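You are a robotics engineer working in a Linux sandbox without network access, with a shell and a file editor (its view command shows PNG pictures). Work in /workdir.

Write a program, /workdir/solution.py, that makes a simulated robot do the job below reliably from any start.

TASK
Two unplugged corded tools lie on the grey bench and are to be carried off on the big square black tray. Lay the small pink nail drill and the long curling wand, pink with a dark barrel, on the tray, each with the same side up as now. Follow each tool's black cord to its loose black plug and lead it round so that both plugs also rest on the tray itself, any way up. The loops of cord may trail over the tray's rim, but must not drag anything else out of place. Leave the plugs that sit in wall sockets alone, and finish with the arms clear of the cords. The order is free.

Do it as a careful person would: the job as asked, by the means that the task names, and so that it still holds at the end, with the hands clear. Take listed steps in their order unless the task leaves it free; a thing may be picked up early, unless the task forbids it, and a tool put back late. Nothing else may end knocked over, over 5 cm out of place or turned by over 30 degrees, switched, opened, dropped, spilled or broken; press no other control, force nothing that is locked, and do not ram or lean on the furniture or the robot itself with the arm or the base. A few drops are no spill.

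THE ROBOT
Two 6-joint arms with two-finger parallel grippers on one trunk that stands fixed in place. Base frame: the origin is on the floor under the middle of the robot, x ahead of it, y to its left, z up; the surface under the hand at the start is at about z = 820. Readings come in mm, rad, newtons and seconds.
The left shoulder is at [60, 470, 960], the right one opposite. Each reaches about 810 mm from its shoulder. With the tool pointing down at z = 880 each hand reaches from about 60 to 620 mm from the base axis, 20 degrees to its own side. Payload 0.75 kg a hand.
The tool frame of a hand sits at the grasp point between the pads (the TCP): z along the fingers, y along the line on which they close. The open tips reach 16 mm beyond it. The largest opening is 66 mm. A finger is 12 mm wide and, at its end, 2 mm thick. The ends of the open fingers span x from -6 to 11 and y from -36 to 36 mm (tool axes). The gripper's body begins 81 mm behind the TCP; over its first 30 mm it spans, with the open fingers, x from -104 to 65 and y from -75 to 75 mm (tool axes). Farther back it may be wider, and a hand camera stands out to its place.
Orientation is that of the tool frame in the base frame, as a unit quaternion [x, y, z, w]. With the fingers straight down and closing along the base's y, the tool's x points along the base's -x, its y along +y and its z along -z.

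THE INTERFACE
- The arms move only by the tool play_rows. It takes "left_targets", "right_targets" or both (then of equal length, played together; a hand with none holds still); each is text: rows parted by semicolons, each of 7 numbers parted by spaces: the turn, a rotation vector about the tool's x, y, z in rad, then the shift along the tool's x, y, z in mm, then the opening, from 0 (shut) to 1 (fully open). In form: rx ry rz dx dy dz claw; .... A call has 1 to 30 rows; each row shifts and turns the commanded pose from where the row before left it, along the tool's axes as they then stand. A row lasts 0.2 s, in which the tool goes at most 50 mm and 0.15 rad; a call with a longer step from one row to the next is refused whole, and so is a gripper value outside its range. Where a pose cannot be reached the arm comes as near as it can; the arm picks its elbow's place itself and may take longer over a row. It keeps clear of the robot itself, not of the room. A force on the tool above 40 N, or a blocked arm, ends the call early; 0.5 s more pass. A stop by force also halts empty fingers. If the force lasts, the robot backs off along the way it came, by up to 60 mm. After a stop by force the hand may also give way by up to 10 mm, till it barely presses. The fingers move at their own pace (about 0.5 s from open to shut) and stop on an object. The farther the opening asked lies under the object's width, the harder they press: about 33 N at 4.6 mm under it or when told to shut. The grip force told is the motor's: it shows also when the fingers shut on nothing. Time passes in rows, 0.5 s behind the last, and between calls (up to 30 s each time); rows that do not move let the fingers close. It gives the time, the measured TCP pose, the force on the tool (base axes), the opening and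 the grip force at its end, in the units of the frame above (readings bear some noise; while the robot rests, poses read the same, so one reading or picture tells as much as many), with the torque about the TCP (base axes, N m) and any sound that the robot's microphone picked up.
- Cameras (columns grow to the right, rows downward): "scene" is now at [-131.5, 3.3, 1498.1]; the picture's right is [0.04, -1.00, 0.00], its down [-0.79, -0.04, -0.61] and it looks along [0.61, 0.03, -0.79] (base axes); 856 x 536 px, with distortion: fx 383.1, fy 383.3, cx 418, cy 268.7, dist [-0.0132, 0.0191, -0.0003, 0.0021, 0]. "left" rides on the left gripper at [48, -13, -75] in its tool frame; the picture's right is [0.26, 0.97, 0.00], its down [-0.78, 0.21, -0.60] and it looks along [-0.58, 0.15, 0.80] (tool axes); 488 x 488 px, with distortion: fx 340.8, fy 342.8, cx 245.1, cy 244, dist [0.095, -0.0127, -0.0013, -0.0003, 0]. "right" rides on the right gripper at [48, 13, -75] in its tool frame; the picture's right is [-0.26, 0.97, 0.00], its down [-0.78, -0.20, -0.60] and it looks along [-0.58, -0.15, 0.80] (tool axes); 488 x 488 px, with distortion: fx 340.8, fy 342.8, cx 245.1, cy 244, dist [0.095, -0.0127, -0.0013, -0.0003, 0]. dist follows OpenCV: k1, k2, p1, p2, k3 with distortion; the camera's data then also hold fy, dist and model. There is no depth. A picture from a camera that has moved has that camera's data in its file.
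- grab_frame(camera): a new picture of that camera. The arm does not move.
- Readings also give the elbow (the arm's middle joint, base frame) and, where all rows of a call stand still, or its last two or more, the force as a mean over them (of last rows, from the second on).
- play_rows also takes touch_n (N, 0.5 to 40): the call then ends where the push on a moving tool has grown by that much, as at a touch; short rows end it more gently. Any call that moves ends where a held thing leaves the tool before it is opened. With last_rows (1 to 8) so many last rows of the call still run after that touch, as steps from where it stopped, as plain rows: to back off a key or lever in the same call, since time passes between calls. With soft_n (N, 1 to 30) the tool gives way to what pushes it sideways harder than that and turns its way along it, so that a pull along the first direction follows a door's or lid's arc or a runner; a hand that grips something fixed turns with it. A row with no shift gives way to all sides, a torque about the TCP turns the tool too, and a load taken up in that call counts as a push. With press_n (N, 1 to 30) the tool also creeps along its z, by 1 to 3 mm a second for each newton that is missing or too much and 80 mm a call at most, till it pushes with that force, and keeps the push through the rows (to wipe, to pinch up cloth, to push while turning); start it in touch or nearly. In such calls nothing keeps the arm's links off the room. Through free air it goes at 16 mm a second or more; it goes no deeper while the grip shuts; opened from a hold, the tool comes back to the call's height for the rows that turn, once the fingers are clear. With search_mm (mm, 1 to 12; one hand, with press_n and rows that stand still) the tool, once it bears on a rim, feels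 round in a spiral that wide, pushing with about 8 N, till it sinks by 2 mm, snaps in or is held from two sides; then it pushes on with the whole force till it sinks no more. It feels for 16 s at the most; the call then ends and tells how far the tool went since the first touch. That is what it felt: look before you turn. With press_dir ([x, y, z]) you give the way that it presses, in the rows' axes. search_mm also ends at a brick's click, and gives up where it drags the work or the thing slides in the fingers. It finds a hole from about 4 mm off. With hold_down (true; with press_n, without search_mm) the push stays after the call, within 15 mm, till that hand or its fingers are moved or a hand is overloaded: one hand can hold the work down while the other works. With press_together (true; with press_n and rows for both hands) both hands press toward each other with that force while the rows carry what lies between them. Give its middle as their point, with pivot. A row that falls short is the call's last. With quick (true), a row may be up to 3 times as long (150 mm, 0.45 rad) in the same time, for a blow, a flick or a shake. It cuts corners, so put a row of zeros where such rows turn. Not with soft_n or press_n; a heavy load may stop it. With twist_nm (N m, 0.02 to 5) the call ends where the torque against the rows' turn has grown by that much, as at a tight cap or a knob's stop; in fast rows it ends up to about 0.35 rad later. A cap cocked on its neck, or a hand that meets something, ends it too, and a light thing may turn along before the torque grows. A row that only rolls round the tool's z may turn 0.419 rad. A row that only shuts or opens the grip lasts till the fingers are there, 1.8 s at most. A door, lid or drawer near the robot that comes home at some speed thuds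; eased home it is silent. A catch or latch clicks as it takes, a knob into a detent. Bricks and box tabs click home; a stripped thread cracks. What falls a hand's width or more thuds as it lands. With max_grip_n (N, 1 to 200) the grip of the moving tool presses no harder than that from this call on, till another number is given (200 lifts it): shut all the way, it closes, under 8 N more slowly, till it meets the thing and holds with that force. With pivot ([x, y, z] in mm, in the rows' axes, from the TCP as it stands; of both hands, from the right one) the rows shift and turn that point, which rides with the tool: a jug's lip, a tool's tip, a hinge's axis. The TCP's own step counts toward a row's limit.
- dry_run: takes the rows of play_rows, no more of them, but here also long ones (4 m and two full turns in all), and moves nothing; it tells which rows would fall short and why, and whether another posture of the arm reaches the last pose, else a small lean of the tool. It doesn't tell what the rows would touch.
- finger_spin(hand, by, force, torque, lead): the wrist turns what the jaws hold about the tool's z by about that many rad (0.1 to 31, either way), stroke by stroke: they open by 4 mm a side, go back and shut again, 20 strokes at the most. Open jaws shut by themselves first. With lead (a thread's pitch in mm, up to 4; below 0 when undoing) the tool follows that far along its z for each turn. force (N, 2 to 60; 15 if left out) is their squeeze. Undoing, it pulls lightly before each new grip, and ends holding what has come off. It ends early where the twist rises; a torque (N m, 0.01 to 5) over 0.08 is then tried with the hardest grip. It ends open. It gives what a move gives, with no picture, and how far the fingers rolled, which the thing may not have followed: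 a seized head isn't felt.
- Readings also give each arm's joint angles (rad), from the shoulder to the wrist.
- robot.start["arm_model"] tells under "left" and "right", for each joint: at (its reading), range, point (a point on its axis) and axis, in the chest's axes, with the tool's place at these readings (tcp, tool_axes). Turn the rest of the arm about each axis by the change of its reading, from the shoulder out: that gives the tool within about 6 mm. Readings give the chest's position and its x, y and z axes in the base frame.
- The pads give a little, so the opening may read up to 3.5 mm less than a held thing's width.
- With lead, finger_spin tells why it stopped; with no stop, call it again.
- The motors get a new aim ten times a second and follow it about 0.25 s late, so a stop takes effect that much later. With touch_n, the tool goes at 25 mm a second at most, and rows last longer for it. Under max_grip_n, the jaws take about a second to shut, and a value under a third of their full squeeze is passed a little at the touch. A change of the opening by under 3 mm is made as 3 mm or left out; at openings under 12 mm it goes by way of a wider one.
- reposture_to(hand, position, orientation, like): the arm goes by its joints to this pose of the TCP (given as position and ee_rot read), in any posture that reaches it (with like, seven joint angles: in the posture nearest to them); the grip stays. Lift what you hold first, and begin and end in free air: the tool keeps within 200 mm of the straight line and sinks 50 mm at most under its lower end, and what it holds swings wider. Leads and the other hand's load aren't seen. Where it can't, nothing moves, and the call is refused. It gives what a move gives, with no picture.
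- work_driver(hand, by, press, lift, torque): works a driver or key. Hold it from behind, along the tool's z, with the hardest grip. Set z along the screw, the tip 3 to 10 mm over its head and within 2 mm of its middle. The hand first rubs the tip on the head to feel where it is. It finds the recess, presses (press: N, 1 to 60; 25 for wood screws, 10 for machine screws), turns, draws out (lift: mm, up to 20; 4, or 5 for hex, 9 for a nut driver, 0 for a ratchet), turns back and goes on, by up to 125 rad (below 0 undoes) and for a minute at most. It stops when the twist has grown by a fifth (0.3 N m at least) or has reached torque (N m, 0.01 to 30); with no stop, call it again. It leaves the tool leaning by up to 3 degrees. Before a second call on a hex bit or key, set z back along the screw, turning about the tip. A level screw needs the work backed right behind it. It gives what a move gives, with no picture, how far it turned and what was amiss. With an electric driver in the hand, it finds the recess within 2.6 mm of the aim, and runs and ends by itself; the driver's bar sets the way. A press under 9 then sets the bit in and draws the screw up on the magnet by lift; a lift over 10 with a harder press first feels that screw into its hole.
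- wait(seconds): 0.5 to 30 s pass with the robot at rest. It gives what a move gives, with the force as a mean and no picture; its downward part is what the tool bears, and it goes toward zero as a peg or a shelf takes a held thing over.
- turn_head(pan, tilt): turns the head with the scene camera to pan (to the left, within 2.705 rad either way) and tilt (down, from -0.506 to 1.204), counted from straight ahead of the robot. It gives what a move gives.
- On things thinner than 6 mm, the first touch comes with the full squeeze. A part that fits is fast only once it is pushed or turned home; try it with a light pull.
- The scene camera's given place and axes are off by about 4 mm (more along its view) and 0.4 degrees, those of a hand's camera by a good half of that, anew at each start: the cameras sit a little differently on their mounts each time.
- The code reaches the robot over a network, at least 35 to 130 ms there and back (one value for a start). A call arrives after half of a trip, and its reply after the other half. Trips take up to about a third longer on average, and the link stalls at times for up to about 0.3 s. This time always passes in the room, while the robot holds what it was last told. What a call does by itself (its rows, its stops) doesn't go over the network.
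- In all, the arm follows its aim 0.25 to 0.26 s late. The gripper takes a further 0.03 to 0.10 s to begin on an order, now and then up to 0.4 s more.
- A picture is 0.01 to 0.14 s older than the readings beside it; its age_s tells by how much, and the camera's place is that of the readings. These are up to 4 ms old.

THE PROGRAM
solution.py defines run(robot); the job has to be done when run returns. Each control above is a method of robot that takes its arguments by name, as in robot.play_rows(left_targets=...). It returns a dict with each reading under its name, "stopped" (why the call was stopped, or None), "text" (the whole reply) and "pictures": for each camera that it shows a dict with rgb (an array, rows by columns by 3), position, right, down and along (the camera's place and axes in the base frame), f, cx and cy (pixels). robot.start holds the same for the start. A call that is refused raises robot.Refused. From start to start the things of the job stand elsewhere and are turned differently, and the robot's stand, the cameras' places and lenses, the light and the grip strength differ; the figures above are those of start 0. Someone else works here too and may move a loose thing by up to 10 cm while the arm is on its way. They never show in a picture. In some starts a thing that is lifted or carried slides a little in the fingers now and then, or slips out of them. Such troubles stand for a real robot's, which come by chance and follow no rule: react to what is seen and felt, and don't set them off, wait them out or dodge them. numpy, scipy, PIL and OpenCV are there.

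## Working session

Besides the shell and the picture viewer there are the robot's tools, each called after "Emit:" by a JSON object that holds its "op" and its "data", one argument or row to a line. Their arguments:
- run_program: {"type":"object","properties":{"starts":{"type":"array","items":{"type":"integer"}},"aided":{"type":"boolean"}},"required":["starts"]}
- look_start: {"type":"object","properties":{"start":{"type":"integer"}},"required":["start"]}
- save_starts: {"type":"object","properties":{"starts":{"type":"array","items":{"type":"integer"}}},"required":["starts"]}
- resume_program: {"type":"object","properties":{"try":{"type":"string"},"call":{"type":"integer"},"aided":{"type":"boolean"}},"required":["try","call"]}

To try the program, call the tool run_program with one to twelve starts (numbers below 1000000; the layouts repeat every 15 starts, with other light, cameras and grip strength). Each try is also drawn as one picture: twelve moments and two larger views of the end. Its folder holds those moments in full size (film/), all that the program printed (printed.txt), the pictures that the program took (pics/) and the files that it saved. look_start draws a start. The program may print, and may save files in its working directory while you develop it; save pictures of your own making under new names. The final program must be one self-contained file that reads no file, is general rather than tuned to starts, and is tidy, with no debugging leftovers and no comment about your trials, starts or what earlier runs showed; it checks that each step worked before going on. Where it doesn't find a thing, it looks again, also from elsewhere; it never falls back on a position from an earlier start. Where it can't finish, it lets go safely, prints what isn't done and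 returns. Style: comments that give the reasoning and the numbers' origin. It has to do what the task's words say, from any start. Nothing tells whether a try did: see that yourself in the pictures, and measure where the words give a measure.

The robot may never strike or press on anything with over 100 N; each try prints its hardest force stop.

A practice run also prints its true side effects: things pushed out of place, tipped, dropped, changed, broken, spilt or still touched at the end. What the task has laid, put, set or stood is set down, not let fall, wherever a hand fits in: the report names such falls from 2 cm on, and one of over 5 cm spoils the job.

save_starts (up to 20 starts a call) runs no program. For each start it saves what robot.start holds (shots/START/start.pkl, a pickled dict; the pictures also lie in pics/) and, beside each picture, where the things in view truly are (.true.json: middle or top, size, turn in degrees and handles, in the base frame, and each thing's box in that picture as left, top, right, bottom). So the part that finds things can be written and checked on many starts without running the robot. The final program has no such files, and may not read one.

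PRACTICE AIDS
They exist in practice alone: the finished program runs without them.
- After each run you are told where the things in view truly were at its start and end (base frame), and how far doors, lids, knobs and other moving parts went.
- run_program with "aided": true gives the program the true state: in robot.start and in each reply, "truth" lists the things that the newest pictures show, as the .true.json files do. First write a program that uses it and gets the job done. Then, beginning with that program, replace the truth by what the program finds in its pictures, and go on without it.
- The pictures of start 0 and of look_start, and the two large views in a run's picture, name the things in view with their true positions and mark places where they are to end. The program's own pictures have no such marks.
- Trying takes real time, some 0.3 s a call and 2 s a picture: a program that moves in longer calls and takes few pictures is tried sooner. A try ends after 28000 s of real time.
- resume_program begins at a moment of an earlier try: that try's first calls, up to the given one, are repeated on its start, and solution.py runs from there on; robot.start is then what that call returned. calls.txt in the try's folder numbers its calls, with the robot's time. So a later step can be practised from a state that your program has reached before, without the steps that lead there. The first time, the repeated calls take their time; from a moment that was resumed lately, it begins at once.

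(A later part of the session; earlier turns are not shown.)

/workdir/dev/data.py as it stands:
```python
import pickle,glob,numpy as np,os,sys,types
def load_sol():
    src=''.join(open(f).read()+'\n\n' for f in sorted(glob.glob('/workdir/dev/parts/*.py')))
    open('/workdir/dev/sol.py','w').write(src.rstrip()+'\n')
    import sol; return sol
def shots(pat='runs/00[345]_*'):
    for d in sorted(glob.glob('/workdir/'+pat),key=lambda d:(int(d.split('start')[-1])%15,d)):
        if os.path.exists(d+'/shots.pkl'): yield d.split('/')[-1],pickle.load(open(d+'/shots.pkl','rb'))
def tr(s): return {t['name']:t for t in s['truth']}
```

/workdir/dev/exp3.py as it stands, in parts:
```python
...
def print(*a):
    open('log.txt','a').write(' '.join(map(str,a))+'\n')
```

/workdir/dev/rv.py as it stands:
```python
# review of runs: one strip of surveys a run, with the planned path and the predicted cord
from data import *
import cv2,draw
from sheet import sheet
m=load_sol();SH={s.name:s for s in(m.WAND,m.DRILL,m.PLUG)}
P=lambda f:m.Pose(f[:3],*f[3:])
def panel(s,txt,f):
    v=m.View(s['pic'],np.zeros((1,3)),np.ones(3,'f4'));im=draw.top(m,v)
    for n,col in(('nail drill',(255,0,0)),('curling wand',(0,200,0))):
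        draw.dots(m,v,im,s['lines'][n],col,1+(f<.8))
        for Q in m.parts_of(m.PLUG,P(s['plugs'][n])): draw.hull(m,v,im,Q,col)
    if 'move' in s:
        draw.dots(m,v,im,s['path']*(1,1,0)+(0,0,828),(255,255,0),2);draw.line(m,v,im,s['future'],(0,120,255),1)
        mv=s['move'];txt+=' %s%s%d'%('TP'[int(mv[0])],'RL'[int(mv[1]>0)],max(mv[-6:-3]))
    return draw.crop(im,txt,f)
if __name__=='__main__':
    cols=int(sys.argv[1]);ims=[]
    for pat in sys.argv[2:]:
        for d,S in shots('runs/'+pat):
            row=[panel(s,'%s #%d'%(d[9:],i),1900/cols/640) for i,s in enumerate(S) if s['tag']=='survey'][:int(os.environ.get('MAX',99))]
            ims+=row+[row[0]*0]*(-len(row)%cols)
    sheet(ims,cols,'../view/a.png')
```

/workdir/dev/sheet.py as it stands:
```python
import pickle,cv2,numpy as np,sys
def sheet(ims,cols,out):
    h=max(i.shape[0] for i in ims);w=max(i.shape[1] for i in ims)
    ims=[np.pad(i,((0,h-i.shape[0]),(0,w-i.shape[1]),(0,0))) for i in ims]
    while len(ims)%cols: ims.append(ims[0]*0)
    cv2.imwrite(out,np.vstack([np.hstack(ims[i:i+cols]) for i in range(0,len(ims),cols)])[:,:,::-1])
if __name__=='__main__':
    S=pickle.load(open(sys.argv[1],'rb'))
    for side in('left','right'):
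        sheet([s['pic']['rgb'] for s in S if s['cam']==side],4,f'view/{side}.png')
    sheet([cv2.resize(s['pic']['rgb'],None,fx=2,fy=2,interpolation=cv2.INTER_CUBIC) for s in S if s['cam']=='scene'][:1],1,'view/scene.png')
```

View /workdir/view/a.png

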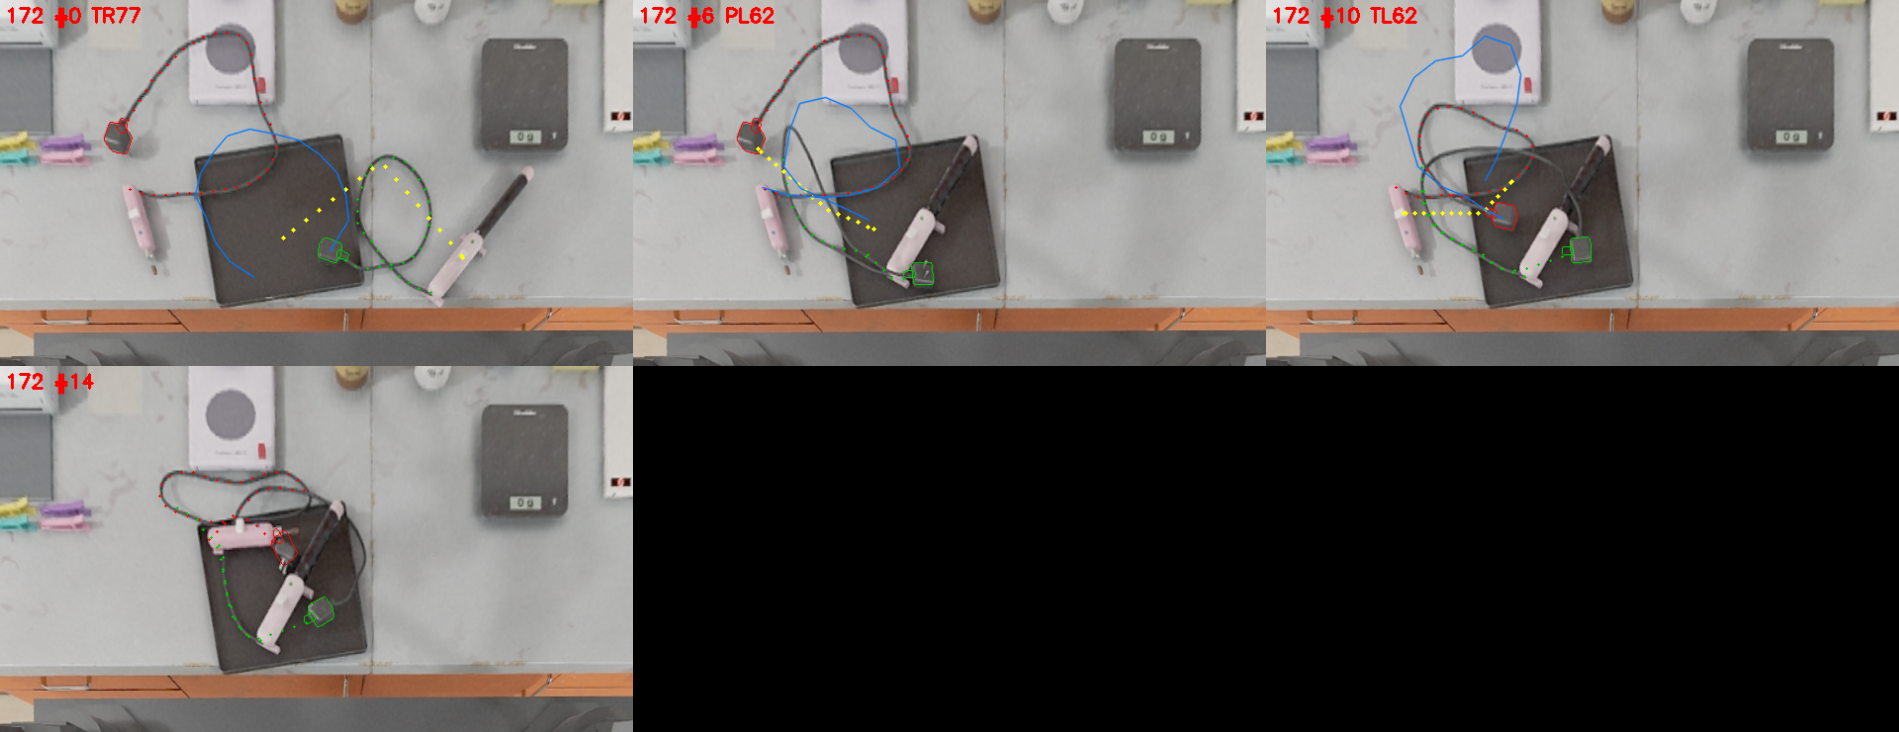

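```bash
cd /workdir/dev && python - <<'E'
import pickle,cv2,numpy as np
S=pickle.load(open('/workdir/runs/023_start172/shots.pkl','rb'))
ims=[cv2.resize(S[i]['pic']['rgb'][170:350,270:480,::-1],None,fx=3,fy=3,interpolation=cv2.INTER_CUBIC) for i in (10,13,14)]
f=cv2.imread('/workdir/runs/023_start172/film.png');print(f.shape)
a=np.hstack(ims);b=f[-f.shape[0]*2//5:];b=cv2.resize(b,None,fx=a.shape[1]/b.shape[1],fy=a.shape[1]/b.shape[1])
cv2.imwrite('/workdir/view/a.png',np.vstack([a,b]))
print([t for t in S[-1]['truth'] if t['name']=='nail drill'])
E
tail -12 ../runs/023_start172/log.txt | cut -c1-150
```

```text
(1000, 1280, 3)
[{'name': 'nail drill', 'centre': [477.0, 173.0, 855.0], 'size': [147.0, 40.0, 28.0], 'yaw': -92.0, 'tilt': 14, 'foot_top_z': [828.0, 882.0]}]
    left 217.20 [415. 396. 834.] [-0.3  0.6  6. ] F [2.4, 1.0, 6.9] w 27.40 q [0.18 0.29 0.   1.97 0.05 0.95 0.46] 
    left 222.90 [485. 179. 892.] [-2.7  3.6  2.9] F [-4.1, 2.5, 2.8] w 27.40 q [0.59 0.55 0.   1.33 0.03 1.18 2.35] 
tray shift [0. 0. 0.] 0.00
    left 224.30 [485. 179. 869.] [-1.1  2.3  4.5] F [2.1, -1.6, 4.7] w 27.40 q [0.59 0.58 0.   1.35 0.03 1.12 2.35] 
    left 225.50 [486. 177. 839.] [ 1.2  1.8 12.7] F [1.1, 0.6, 13.1] w 27.40 q [0.59 0.61 0.   1.37 0.03 1.05 2.35] 
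landed 5.14 [26.02 27.37 -0.  ]
    left 227.60 [486. 177. 839.] [ 0.7  1.  12.7] F [0.3, -0.5, -0.3] w 43.30 q [0.59 0.61 0.   1.37 0.04 1.05 2.35] 
    left 229.70 [482. 185. 974.] [ -4.    0.4 -18.8] F [-0.2, -0.6, -8.2] w 43.40 q [0.59 0.5  0.   1.2  0.03 1.38 2.36] 
    left 233.10 [ 320.  470. 1120.] [-0.2 -1.8 -1.4] F [9.7, -0.4, 2.9] w 66.00 q [ 0.01 -0.31  0.    1.7   0.    1.76  0.01] 
pairs [(-10.6, [344.0, 24.0], [462.0, 98.0]), (-3.3, [344.0, 24.0], [460.0, -48.0]), (-2.7, [344.0, 24.0], [606.0, 154.0])]
doubts [0, 0] [('pi', 541, 549, -92), ('pu', 569, 551, -88), ('te', 538, 659, -93), ('ye', 571, 662, -84)]
SURVEY 14 ('curl', 1, 1, 304) ('nail', 1, 1, 504)
```

View /workdir/view/a.png

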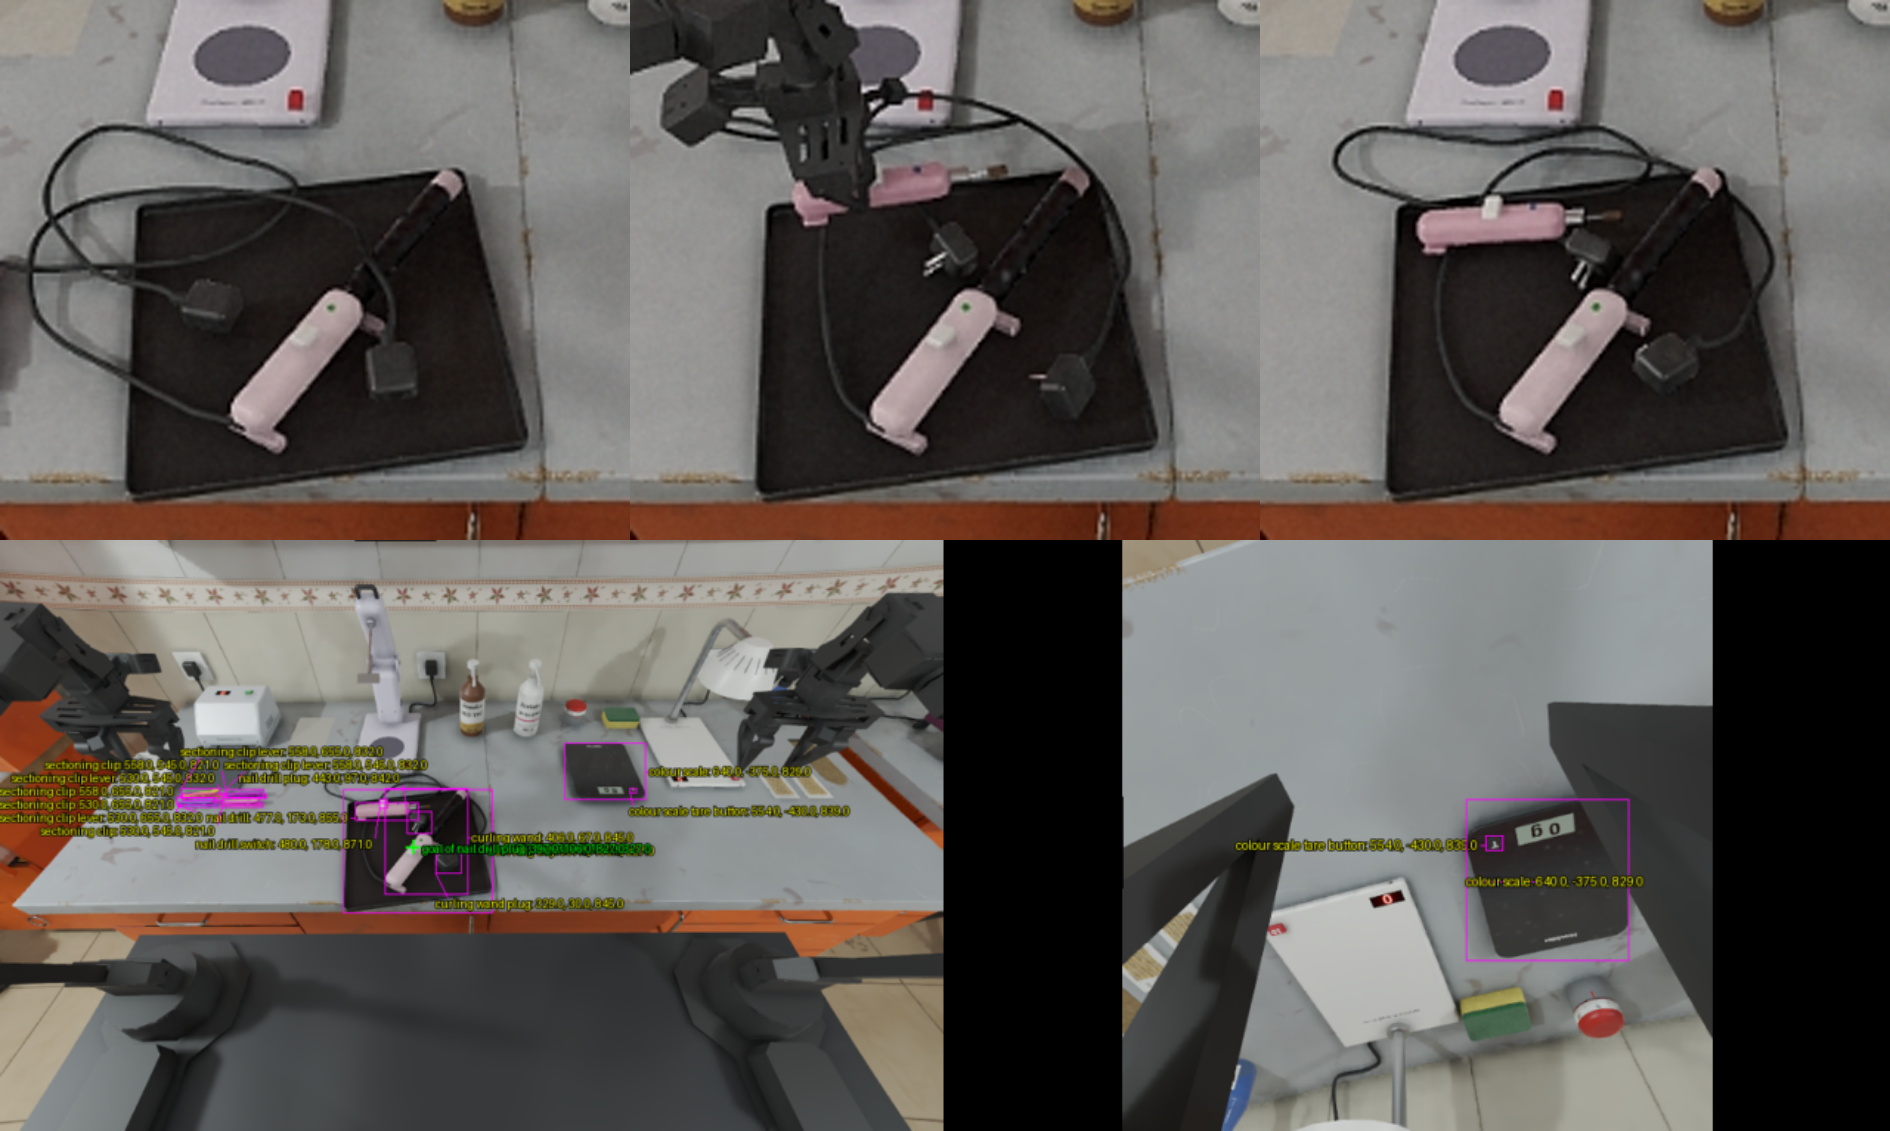

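Emit:
{"op": "run_program", "data": {
  "starts": [180,181,183,189,190,192]
}}

```text
start 180: the program ran to its end; ended at 220 s after 73 calls; force stops 0; side effects: none; picture: runs/024_start180/film.png
truly, at the start (base frame, mm): nail drill middle [411.0, 229.0, 834.0], turned 179.0 degrees; serving tray middle [397.0, -1.0, 827.0], turned -95.0 degrees; curling wand middle [479.0, -266.0, 841.0], turned -89.0 degrees; curling wand plug middle [330.0, -431.0, 841.0], turned -161.0 degrees; nail drill plug middle [457.0, 355.0, 843.0], turned 157.0 degrees; nail drill bit middle [314.0, 230.0, 834.0], turned to -0.0 degrees (shut 0.0, open 360.0); nail drill switch middle [415.0, 230.0, 851.0], turned to -12.0 degrees (shut -12.0, open 12.0); nail drill cord middle [334.0, 294.0, 834.0]; curling wand switch middle [548.0, -265.0, 865.0], turned to -12.0 degrees (shut -12.0, open 12.0); colour mixer switch middle [604.0, 43.0, 841.0], turned to -12.0 degrees (shut -12.0, open 12.0); colour mixer paddle middle [662.0, 105.0, 1083.0], turned to 0.0 degrees (shut 0.0, open 360.0); sectioning clip lever middle [480.0, 447.0, 832.0], turned to -0.0 degrees (shut 0.0, open 30.0); sectioning clip middle [480.0, 447.0, 821.0], turned -93.0 degrees; sectioning clip lever middle [508.0, 445.0, 832.0], turned to -0.0 degrees (shut 0.0, open 30.0); sectioning clip middle [508.0, 445.0, 821.0], turned -91.0 degrees; curling wand cord middle [546.0, -421.0, 839.0]
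truly, at the end (base frame, mm): nail drill middle [382.0, 111.0, 838.0], turned 171.0 degrees; serving tray middle [397.0, -1.0, 827.0], turned -95.0 degrees; curling wand middle [379.0, 3.0, 845.0], turned -59.0 degrees; curling wand plug middle [397.0, -86.0, 845.0], turned -173.0 degrees; nail drill plug middle [469.0, -63.0, 845.0], turned 86.0 degrees; sectioning clip lever middle [478.0, 449.0, 832.0], turned to -0.0 degrees (shut 0.0, open 30.0); sectioning clip middle [478.0, 449.0, 821.0], turned -96.0 degrees; sectioning clip lever middle [480.0, 555.0, 832.0], turned to -0.0 degrees (shut 0.0, open 30.0); colour scale tare button middle [504.0, -530.0, 839.0], slid to -0.0 (shut 0.0, open 2.0); sectioning clip lever middle [508.0, 445.0, 832.0], turned to -0.0 degrees (shut 0.0, open 30.0); sectioning clip middle [480.0, 555.0, 821.0], turned -92.0 degrees; sectioning clip middle [508.0, 445.0, 821.0], turned -91.0 degrees; sectioning clip lever middle [508.0, 555.0, 832.0], turned to -0.0 degrees (shut 0.0, open 30.0); sectioning clip middle [508.0, 555.0, 821.0], turned -85.0 degrees; colour scale middle [590.0, -475.0, 829.0], turned -90.0 degrees; nail drill bit middle [286.0, 127.0, 838.0], turned to -0.0 degrees (shut 0.0, open 360.0)
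truly, parts that move: nail drill bit turns from 0 (shut) to 360 (open) degrees: -0 at the start, -0 to -0 on the way, -0 at the end; nail drill switch turns from -12 (shut) to 12 (open) degrees: -12 at the start, -12 to -12 on the way, -12 at the end; curling wand switch turns from -12 (shut) to 12 (open) degrees: -12 at the start, -12 to -12 on the way, -12 at the end; colour mixer switch turns from -12 (shut) to 12 (open) degrees: -12 at the start, -12 to -12 on the way, -12 at the end; colour mixer paddle turns from 0 (shut) to 360 (open) degrees: 0 at the start, 0 to 0 on the way, 0 at the end; sectioning clip lever turns from 0 (shut) to 30 (open) degrees: -0 at the start, -0 to -0 on the way, -0 at the end; sectioning clip lever turns from 0 (shut) to 30 (open) degrees: -0 at the start, -0 to -0 on the way, -0 at the end; sectioning clip lever turns from 0 (shut) to 30 (open) degrees: -0 at the start, -0 to -0 on the way, -0 at the end
Both tools and both plugs lie on the tray.

start 181: the program ran to its end; ended at 208 s after 73 calls; force stops 0; side effects: none; picture: runs/024_start181/film.png
truly, at the start (base frame, mm): nail drill middle [390.0, 294.0, 834.0], turned -101.0 degrees; serving tray middle [420.0, 0.0, 827.0], turned 0.0 degrees; curling wand middle [516.0, -247.0, 841.0], turned -101.0 degrees; curling wand plug middle [251.0, -285.0, 841.0], turned -10.0 degrees; nail drill plug middle [477.0, 198.0, 841.0], turned -130.0 degrees; nail drill bit middle [371.0, 199.0, 834.0], turned to -0.0 degrees (shut 0.0, open 360.0); nail drill switch middle [390.0, 298.0, 851.0], turned to -12.0 degrees (shut -12.0, open 12.0); colour mixer switch middle [604.0, 93.0, 841.0], turned to -12.0 degrees (shut -12.0, open 12.0); colour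 mixer paddle middle [662.0, 155.0, 1083.0], turned to 0.0 degrees (shut 0.0, open 360.0); nail drill cord middle [580.0, 362.0, 826.0]; curling wand cord middle [417.0, -390.0, 829.0]; curling wand switch middle [584.0, -259.0, 865.0], turned to -12.0 degrees (shut -12.0, open 12.0); sectioning clip lever middle [480.0, 495.0, 832.0], turned to -0.0 degrees (shut 0.0, open 30.0); sectioning clip middle [480.0, 495.0, 821.0], turned -93.0 degrees; sectioning clip lever middle [508.0, 495.0, 832.0], turned to -0.0 degrees (shut 0.0, open 30.0)
truly, at the end (base frame, mm): nail drill middle [309.0, 50.0, 842.0], turned -93.0 degrees; serving tray middle [420.0, 0.0, 827.0], turned 0.0 degrees; curling wand middle [421.0, 7.0, 845.0], turned -49.0 degrees; curling wand plug middle [403.0, -88.0, 845.0], turned -38.0 degrees; nail drill plug middle [396.0, 78.0, 846.0], turned -133.0 degrees; sectioning clip lever middle [480.0, 495.0, 832.0], turned to -0.0 degrees (shut 0.0, open 30.0); colour scale tare button middle [504.0, -480.0, 839.0], slid to -0.0 (shut 0.0, open 2.0); sectioning clip middle [480.0, 495.0, 821.0], turned -93.0 degrees; sectioning clip lever middle [508.0, 495.0, 832.0], turned to -0.0 degrees (shut 0.0, open 30.0); sectioning clip lever middle [480.0, 605.0, 832.0], turned to -0.0 degrees (shut 0.0, open 30.0); sectioning clip middle [508.0, 495.0, 821.0], turned -91.0 degrees; sectioning clip middle [480.0, 605.0, 821.0], turned -92.0 degrees; sectioning clip lever middle [508.0, 605.0, 832.0], turned to -0.0 degrees (shut 0.0, open 30.0); sectioning clip middle [508.0, 605.0, 821.0], turned -85.0 degrees; colour scale middle [590.0, -425.0, 829.0], turned -90.0 degrees; nail drill cord middle [481.0, 211.0, 837.0]
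truly, parts that move: nail drill bit turns from 0 (shut) to 360 (open) degrees: -0 at the start, -0 to -0 on the way, -0 at the end; nail drill switch turns from -12 (shut) to 12 (open) degrees: -12 at the start, -12 to -12 on the way, -12 at the end; colour mixer switch turns from -12 (shut) to 12 (open) degrees: -12 at the start, -12 to -12 on the way, -12 at the end; colour mixer paddle turns from 0 (shut) to 360 (open) degrees: 0 at the start, 0 to 0 on the way, 0 at the end; curling wand switch turns from -12 (shut) to 12 (open) degrees: -12 at the start, -12 to -12 on the way, -12 at the end; sectioning clip lever turns from 0 (shut) to 30 (open) degrees: -0 at the start, -0 to -0 on the way, -0 at the end; sectioning clip lever turns from 0 (shut) to 30 (open) degrees: -0 at the start, -0 to -0 on the way, -0 at the end; sectioning clip lever turns from 0 (shut) to 30 (open) degrees: -0 at the start, -0 to -0 on the way, -0 at the end
Both tools and both plugs lie on the tray.

start 183: the program ran to its end; ended at 296 s after 92 calls; force stops 0; side effects: none; picture: runs/024_start183/film.png
truly, at the start (base frame, mm): nail drill middle [341.0, 296.0, 834.0], turned 92.0 degrees; serving tray middle [439.0, 44.0, 827.0], turned 177.0 degrees; curling wand middle [476.0, -178.0, 841.0], turned -87.0 degrees; curling wand plug middle [471.0, -346.0, 841.0], turned -28.0 degrees; nail drill plug middle [695.0, 342.0, 841.0], turned -94.0 degrees; nail drill switch middle [342.0, 293.0, 851.0], turned to -12.0 degrees (shut -12.0, open 12.0); curling wand switch middle [545.0, -174.0, 865.0], turned to -12.0 degrees (shut -12.0, open 12.0); nail drill bit middle [338.0, 394.0, 834.0], turned to -0.0 degrees (shut 0.0, open 360.0);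 nail drill cord middle [367.0, 419.0, 823.0]; colour mixer switch middle [654.0, 143.0, 841.0], turned to -12.0 degrees (shut -12.0, open 12.0); colour mixer paddle middle [712.0, 205.0, 1083.0], turned to 0.0 degrees (shut 0.0, open 360.0); colour scale tare button middle [554.0, -430.0, 839.0], slid to -0.0 (shut 0.0, open 2.0)
truly, at the end (base frame, mm): nail drill middle [394.0, 134.0, 838.0], turned 17.0 degrees; serving tray middle [439.0, 44.0, 827.0], turned 177.0 degrees; curling wand middle [420.0, 22.0, 845.0], turned -50.0 degrees; curling wand plug middle [351.0, 43.0, 845.0], turned -13.0 degrees; nail drill plug middle [506.0, 6.0, 845.0], turned -136.0 degrees; sectioning clip lever middle [530.0, 545.0, 832.0], turned to -0.0 degrees (shut 0.0, open 30.0); nail drill cord middle [437.0, 270.0, 836.0]; colour scale tare button middle [554.0, -430.0, 839.0], slid to -0.0 (shut 0.0, open 2.0); sectioning clip middle [530.0, 545.0, 821.0], turned -93.0 degrees; sectioning clip lever middle [558.0, 545.0, 832.0], turned to -0.0 degrees (shut 0.0, open 30.0); sectioning clip middle [558.0, 545.0, 821.0], turned -91.0 degrees; sectioning clip lever middle [530.0, 655.0, 832.0], turned to -0.0 degrees (shut 0.0, open 30.0); sectioning clip middle [530.0, 655.0, 821.0], turned -92.0 degrees; sectioning clip lever middle [558.0, 655.0, 832.0], turned to -0.0 degrees (shut 0.0, open 30.0); sectioning clip middle [558.0, 655.0, 821.0], turned -85.0 degrees; nail drill switch middle [391.0, 132.0, 855.0], turned to -12.0 degrees (shut -12.0, open 12.0)
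truly, parts that move: nail drill switch turns from -12 (shut) to 12 (open) degrees: -12 at the start, -12 to -12 on the way, -12 at the end; curling wand switch turns from -12 (shut) to 12 (open) degrees: -12 at the start, -12 to -11.9 on the way, -12 at the end; nail drill bit turns from 0 (shut) to 360 (open) degrees: -0 at the start, -0 to -0 on the way, 0 at the end; colour mixer switch turns from -12 (shut) to 12 (open) degrees: -12 at the start, -12 to -12 on the way, -12 at the end; colour mixer paddle turns from 0 (shut) to 360 (open) degrees: 0 at the start, 0 to 0 on the way, 0 at the end; colour scale tare button slides from 0 (shut) to 2 (open) mm: -0 at the start, -0 to -0 on the way, -0 at the end; sectioning clip lever turns from 0 (shut) to 30 (open) degrees: -0 at the start, -0 to -0 on the way, -0 at the end; sectioning clip lever turns from 0 (shut) to 30 (open) degrees: -0 at the start, -0 to -0 on the way, -0 at the end
Both tools and both plugs lie on the tray.

start 189: the program ran to its end; ended at 264 s after 84 calls; force stops 0; side effects: none; picture: runs/024_start189/film.png
truly, at the start (base frame, mm): nail drill middle [290.0, 179.0, 834.0], turned 150.0 degrees; serving tray middle [420.0, -50.0, 827.0], turned 0.0 degrees; curling wand middle [416.0, -298.0, 841.0], turned -103.0 degrees; curling wand plug middle [269.0, -442.0, 841.0], turned -141.0 degrees; nail drill plug middle [457.0, 213.0, 841.0], turned -146.0 degrees; curling wand switch middle [484.0, -314.0, 865.0], turned to -12.0 degrees (shut -12.0, open 12.0); nail drill switch middle [294.0, 178.0, 851.0], turned to -12.0 degrees (shut -12.0, open 12.0); curling wand cord middle [451.0, -465.0, 834.0]; colour scale middle [590.0, -475.0, 829.0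], turned -90.0 degrees; nail drill bit middle [206.0, 228.0, 834.0], turned to 0.0 degrees (shut 0.0, open 360.0); colour scale tare button middle [504.0, -530.0, 839.0], slid to -0.0 (shut 0.0, open 2.0); developer pump middle [762.0, -295.0, 1023.0], slid to -0.0 (shut 0.0, open 14.0); nail drill cord middle [242.0, 217.0, 800.0]; red tint pump middle [762.0, -135.0, 1023.0], slid to -0.0 (shut 0.0, open 14.0); developer bottle middle [780.0, -295.0, 905.0], turned -90.0 degrees; colour mixer paddle middle [662.0, 105.0, 1083.0], turned to 0.0 degrees (shut 0.0, open 360.0)
truly, at the end (base frame, mm): nail drill middle [431.0, 78.0, 838.0], turned 169.0 degrees; serving tray middle [414.0, -44.0, 827.0], turned 1.0 degrees; curling wand middle [410.0, -41.0, 845.0], turned -126.0 degrees; curling wand plug middle [315.0, -122.0, 845.0], turned -151.0 degrees; nail drill plug middle [525.0, -5.0, 845.0], turned 154.0 degrees; sectioning clip lever middle [480.0, 445.0, 832.0], turned to -0.0 degrees (shut 0.0, open 30.0); sectioning clip middle [480.0, 445.0, 821.0], turned -93.0 degrees; sectioning clip lever middle [480.0, 555.0, 832.0], turned to -0.0 degrees (shut 0.0, open 30.0); colour scale tare button middle [504.0, -530.0, 839.0], slid to -0.0 (shut 0.0, open 2.0); sectioning clip lever middle [508.0, 445.0, 832.0], turned to -0.0 degrees (shut 0.0, open 30.0); sectioning clip middle [480.0, 555.0, 821.0], turned -92.0 degrees; sectioning clip middle [508.0, 445.0, 821.0], turned -91.0 degrees; sectioning clip lever middle [508.0, 555.0, 832.0], turned to -0.0 degrees (shut 0.0, open 30.0); sectioning clip middle [508.0, 555.0, 821.0], turned -85.0 degrees; colour scale middle [590.0, -475.0, 829.0], turned -90.0 degrees; curling wand cord middle [417.0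, -209.0, 835.0]
truly, parts that move: curling wand switch turns from -12 (shut) to 12 (open) degrees: -12 at the start, -12 to -12 on the way, -12 at the end; nail drill switch turns from -12 (shut) to 12 (open) degrees: -12 at the start, -12 to -12 on the way, -12 at the end; nail drill bit turns from 0 (shut) to 360 (open) degrees: 0 at the start, -0.1 to 0 on the way, -0.1 at the end; colour scale tare button slides from 0 (shut) to 2 (open) mm: -0 at the start, -0 to -0 on the way, -0 at the end; developer pump slides from 0 (shut) to 14 (open) mm: -0 at the start, -0 to -0 on the way, -0 at the end; red tint pump slides from 0 (shut) to 14 (open) mm: -0 at the start, -0 to -0 on the way, -0 at the end; colour mixer paddle turns from 0 (shut) to 360 (open) degrees: 0 at the start, 0 to 0 on the way, 0 at the end; sectioning clip lever turns from 0 (shut) to 30 (open) degrees: -0 at the start, -0 to -0 on the way, -0 at the end
Both tools and both plugs lie on the tray.

start 190: the program ran to its end; ended at 283 s after 93 calls; force stops 0; side effects: wand plug was dropped, not set down; picture: runs/024_start190/film.png
truly, at the start (base frame, mm): nail drill middle [366.0, 445.0, 834.0], turned -108.0 degrees; serving tray middle [443.0, 84.0, 827.0], turned 1.0 degrees; curling wand middle [453.0, -167.0, 841.0], turned -76.0 degrees; curling wand plug middle [442.0, -337.0, 841.0], turned -107.0 degrees; nail drill plug middle [544.0, 456.0, 841.0], turned 13.0 degrees; curling wand switch middle [521.0, -151.0, 865.0], turned to -12.0 degrees (shut -12.0, open 12.0); nail drill bit middle [336.0, 352.0, 834.0], turned to -0.0 degrees (shut 0.0, open 360.0); nail drill cord middle [487.0, 273.0, 833.0]; nail drill switch middle [367.0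, 449.0, 851.0], turned to -12.0 degrees (shut -12.0, open 12.0); colour mixer paddle middle [712.0, 205.0, 1083.0], turned to 0.0 degrees (shut 0.0, open 360.0)
truly, at the end (base frame, mm): nail drill middle [456.0, 172.0, 846.0], turned -28.0 degrees; serving tray middle [443.0, 84.0, 827.0], turned 1.0 degrees; curling wand middle [437.0, 88.0, 845.0], turned -124.0 degrees; curling wand plug middle [343.0, -37.0, 840.0], turned -143.0 degrees; nail drill plug middle [364.0, 66.0, 845.0], turned 117.0 degrees; sectioning clip lever middle [530.0, 545.0, 832.0], turned to -0.0 degrees (shut 0.0, open 30.0); colour scale tare button middle [554.0, -430.0, 839.0], slid to -0.0 (shut 0.0, open 2.0); sectioning clip middle [530.0, 545.0, 821.0], turned -93.0 degrees; sectioning clip lever middle [558.0, 545.0, 832.0], turned to -0.0 degrees (shut 0.0, open 30.0); sectioning clip middle [558.0, 545.0, 821.0], turned -91.0 degrees; sectioning clip lever middle [530.0, 655.0, 832.0], turned to -0.0 degrees (shut 0.0, open 30.0); sectioning clip middle [530.0, 655.0, 821.0], turned -92.0 degrees; nail drill switch middle [452.0, 175.0, 863.0], turned to -12.0 degrees (shut -12.0, open 12.0); sectioning clip lever middle [558.0, 655.0, 832.0], turned to -0.0 degrees (shut 0.0, open 30.0); sectioning clip middle [558.0, 655.0, 821.0], turned -85.0 degrees; colour scale middle [640.0, -375.0, 829.0], turned -90.0 degrees
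truly, parts that move: curling wand switch turns from -12 (shut) to 12 (open) degrees: -12 at the start, -12 to -12 on the way, -12 at the end; nail drill bit turns from 0 (shut) to 360 (open) degrees: -0 at the start, -0 to -0 on the way, -0 at the end; nail drill switch turns from -12 (shut) to 12 (open) degrees: -12 at the start, -12 to -12 on the way, -12 at the end; colour mixer paddle turns from 0 (shut) to 360 (open) degrees: 0 at the start, 0 to 0 on the way, 0 at the end; sectioning clip lever turns from 0 (shut) to 30 (open) degrees: -0 at the start, -0 to -0 on the way, -0 at the end; sectioning clip lever turns from 0 (shut) to 30 (open) degrees: -0 at the start, -0 to -0 on the way, -0 at the end; sectioning clip lever turns from 0 (shut) to 30 (open) degrees: -0 at the start, -0 to -0 on the way, -0 at the end; sectioning clip lever turns from 0 (shut) to 30 (open) degrees: -0 at the start, -0 to -0 on the way, -0 at the end
Both tools and both plugs lie on the tray.

start 192: the program ran to its end; ended at 326 s after 101 calls; force stops 0; side effects: none; picture: runs/024_start192/film.png
truly, at the start (base frame, mm): nail drill middle [430.0, 249.0, 834.0], turned 4.0 degrees; serving tray middle [470.0, 50.0, 827.0], turned 0.0 degrees; curling wand middle [376.0, -188.0, 843.0], turned 85.0 degrees; curling wand plug middle [269.0, -314.0, 841.0], turned 101.0 degrees; nail drill plug middle [489.0, 471.0, 839.0], turned 17.0 degrees; curling wand switch middle [304.0, -181.0, 860.0], turned to -12.0 degrees (shut -12.0, open 12.0); nail drill switch middle [426.0, 248.0, 851.0], turned to -12.0 degrees (shut -12.0, open 12.0); nail drill bit middle [527.0, 256.0, 834.0], turned to 0.0 degrees (shut 0.0, open 360.0); nail drill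 cord middle [554.0, 385.0, 842.0]; curling wand cord middle [231.0, -298.0, 754.0]; colour mixer paddle middle [712.0, 205.0, 1083.0], turned to 0.0 degrees (shut 0.0, open 360.0); colour mixer switch middle [654.0, 143.0, 841.0], turned to -12.0 degrees (shut -12.0, open 12.0); sectioning clip lever middle [530.0, 545.0, 832.0], turned to -0.0 degrees (shut 0.0, open 30.0); sectioning clip middle [530.0, 545.0, 821.0], turned -93.0 degrees; colour scale tare button middle [554.0, -430.0, 839.0], slid to -0.0 (shut 0.0, open 2.0); sectioning clip lever middle [558.0, 545.0, 832.0], turned to -0.0 degrees (shut 0.0, open 30.0)
truly, at the end (base frame, mm): nail drill middle [423.0, 133.0, 838.0], turned 23.0 degrees; serving tray middle [470.0, 50.0, 827.0], turned 0.0 degrees; curling wand middle [458.0, 64.0, 845.0], turned 132.0 degrees; curling wand plug middle [477.0, -31.0, 846.0], turned 143.0 degrees; nail drill plug middle [554.0, 76.0, 844.0], turned 161.0 degrees; sectioning clip lever middle [530.0, 545.0, 832.0], turned to -0.0 degrees (shut 0.0, open 30.0); colour scale tare button middle [554.0, -430.0, 839.0], slid to -0.0 (shut 0.0, open 2.0); sectioning clip middle [530.0, 545.0, 821.0], turned -93.0 degrees; sectioning clip lever middle [558.0, 545.0, 832.0], turned to -0.0 degrees (shut 0.0, open 30.0); sectioning clip middle [558.0, 545.0, 821.0], turned -91.0 degrees; sectioning clip lever middle [530.0, 655.0, 832.0], turned to -0.0 degrees (shut 0.0, open 30.0); sectioning clip middle [530.0, 655.0, 821.0], turned -92.0 degrees; sectioning clip lever middle [558.0, 655.0, 832.0], turned to -0.0 degrees (shut 0.0, open 30.0); nail drill cord middle [507.0, 232.0, 840.0]; sectioning clip middle [558.0, 655.0, 821.0], turned -85.0 degrees; colour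 scale middle [640.0, -375.0, 829.0], turned -90.0 degrees
truly, parts that move: curling wand switch turns from -12 (shut) to 12 (open) degrees: -12 at the start, -12 to -12 on the way, -12 at the end; nail drill switch turns from -12 (shut) to 12 (open) degrees: -12 at the start, -12 to -12 on the way, -12 at the end; nail drill bit turns from 0 (shut) to 360 (open) degrees: 0 at the start, 0 to 0 on the way, -0 at the end; colour mixer paddle turns from 0 (shut) to 360 (open) degrees: 0 at the start, 0 to 0 on the way, 0 at the end; colour mixer switch turns from -12 (shut) to 12 (open) degrees: -12 at the start, -12 to -12 on the way, -12 at the end; sectioning clip lever turns from 0 (shut) to 30 (open) degrees: -0 at the start, -0 to -0 on the way, -0 at the end; colour scale tare button slides from 0 (shut) to 2 (open) mm: -0 at the start, -0 to -0 on the way, -0 at the end; sectioning clip lever turns from 0 (shut) to 30 (open) degrees: -0 at the start, -0 to -0 on the way, -0 at the end
Both tools and both plugs lie on the tray.
```

```bash
cd /workdir/dev; python ev.py '024*'; grep -h "landed" ../runs/024*/log.txt | awk '{printf "%s ",$2}'; echo; grep -n -B3 -A4 "STOP" ../runs/024_start190/log.txt | cut -c1-200; python ends.py '024*'; cat ends.py
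```

```text
180 moves 4 nograsp 0 stop 0 |
181 moves 4 nograsp 0 stop 0 |
183 moves 5 nograsp 0 stop 0 |
189 moves 4 nograsp 2 stop 0 |
190 moves 5 nograsp 1 stop 0 |
192 moves 5 nograsp 2 stop 0 |
-2.80 -2.31 2.89 -1.03 -0.98 1.92 -1.39 0.54 4.54 26.85 22.85 3.55 1.76 -2.19 12.09 -1.82 1.96 -2.22 -1.56 0.20 1.68 0.29 3.27 -1.61 -1.25 -0.64 -1.15 4.10 
from data import *
import cv2
from sheet import sheet
from rv import m,P
ims=[]
for pat in sys.argv[1:]:
  for d,S in shots('runs/'+pat):
    s=[s for s in S if s['cam']=='scene'][-1];v=m.View(s['pic'],np.zeros((1,3)),np.ones(3,'f4'));c=np.array(tr(s)['serving tray']['centre']) if s.get('truth') else s['tray'][:3]
    u,w=v.project(c).astype(int);r=int(s['pic']['f']*.34);im=(255*(s['pic']['rgb']/255)**.7).astype('u1')[max(w-r*3//4,0):w+r*3//4,u-r:u+r]
    im=cv2.resize(im,(632,474),interpolation=cv2.INTER_CUBIC);cv2.putText(im,d[9:],(2,18),0,.7,(255,0,0),2);ims.append(im)
if os.environ.get('X'): ims.append(cv2.resize(next(shots('runs/016_start128'))[1][0]['pic']['rgb'][130:430,220:620],(632,474),interpolation=cv2.INTER_CUBIC))
sheet(ims,3,'../view/a.png')
```

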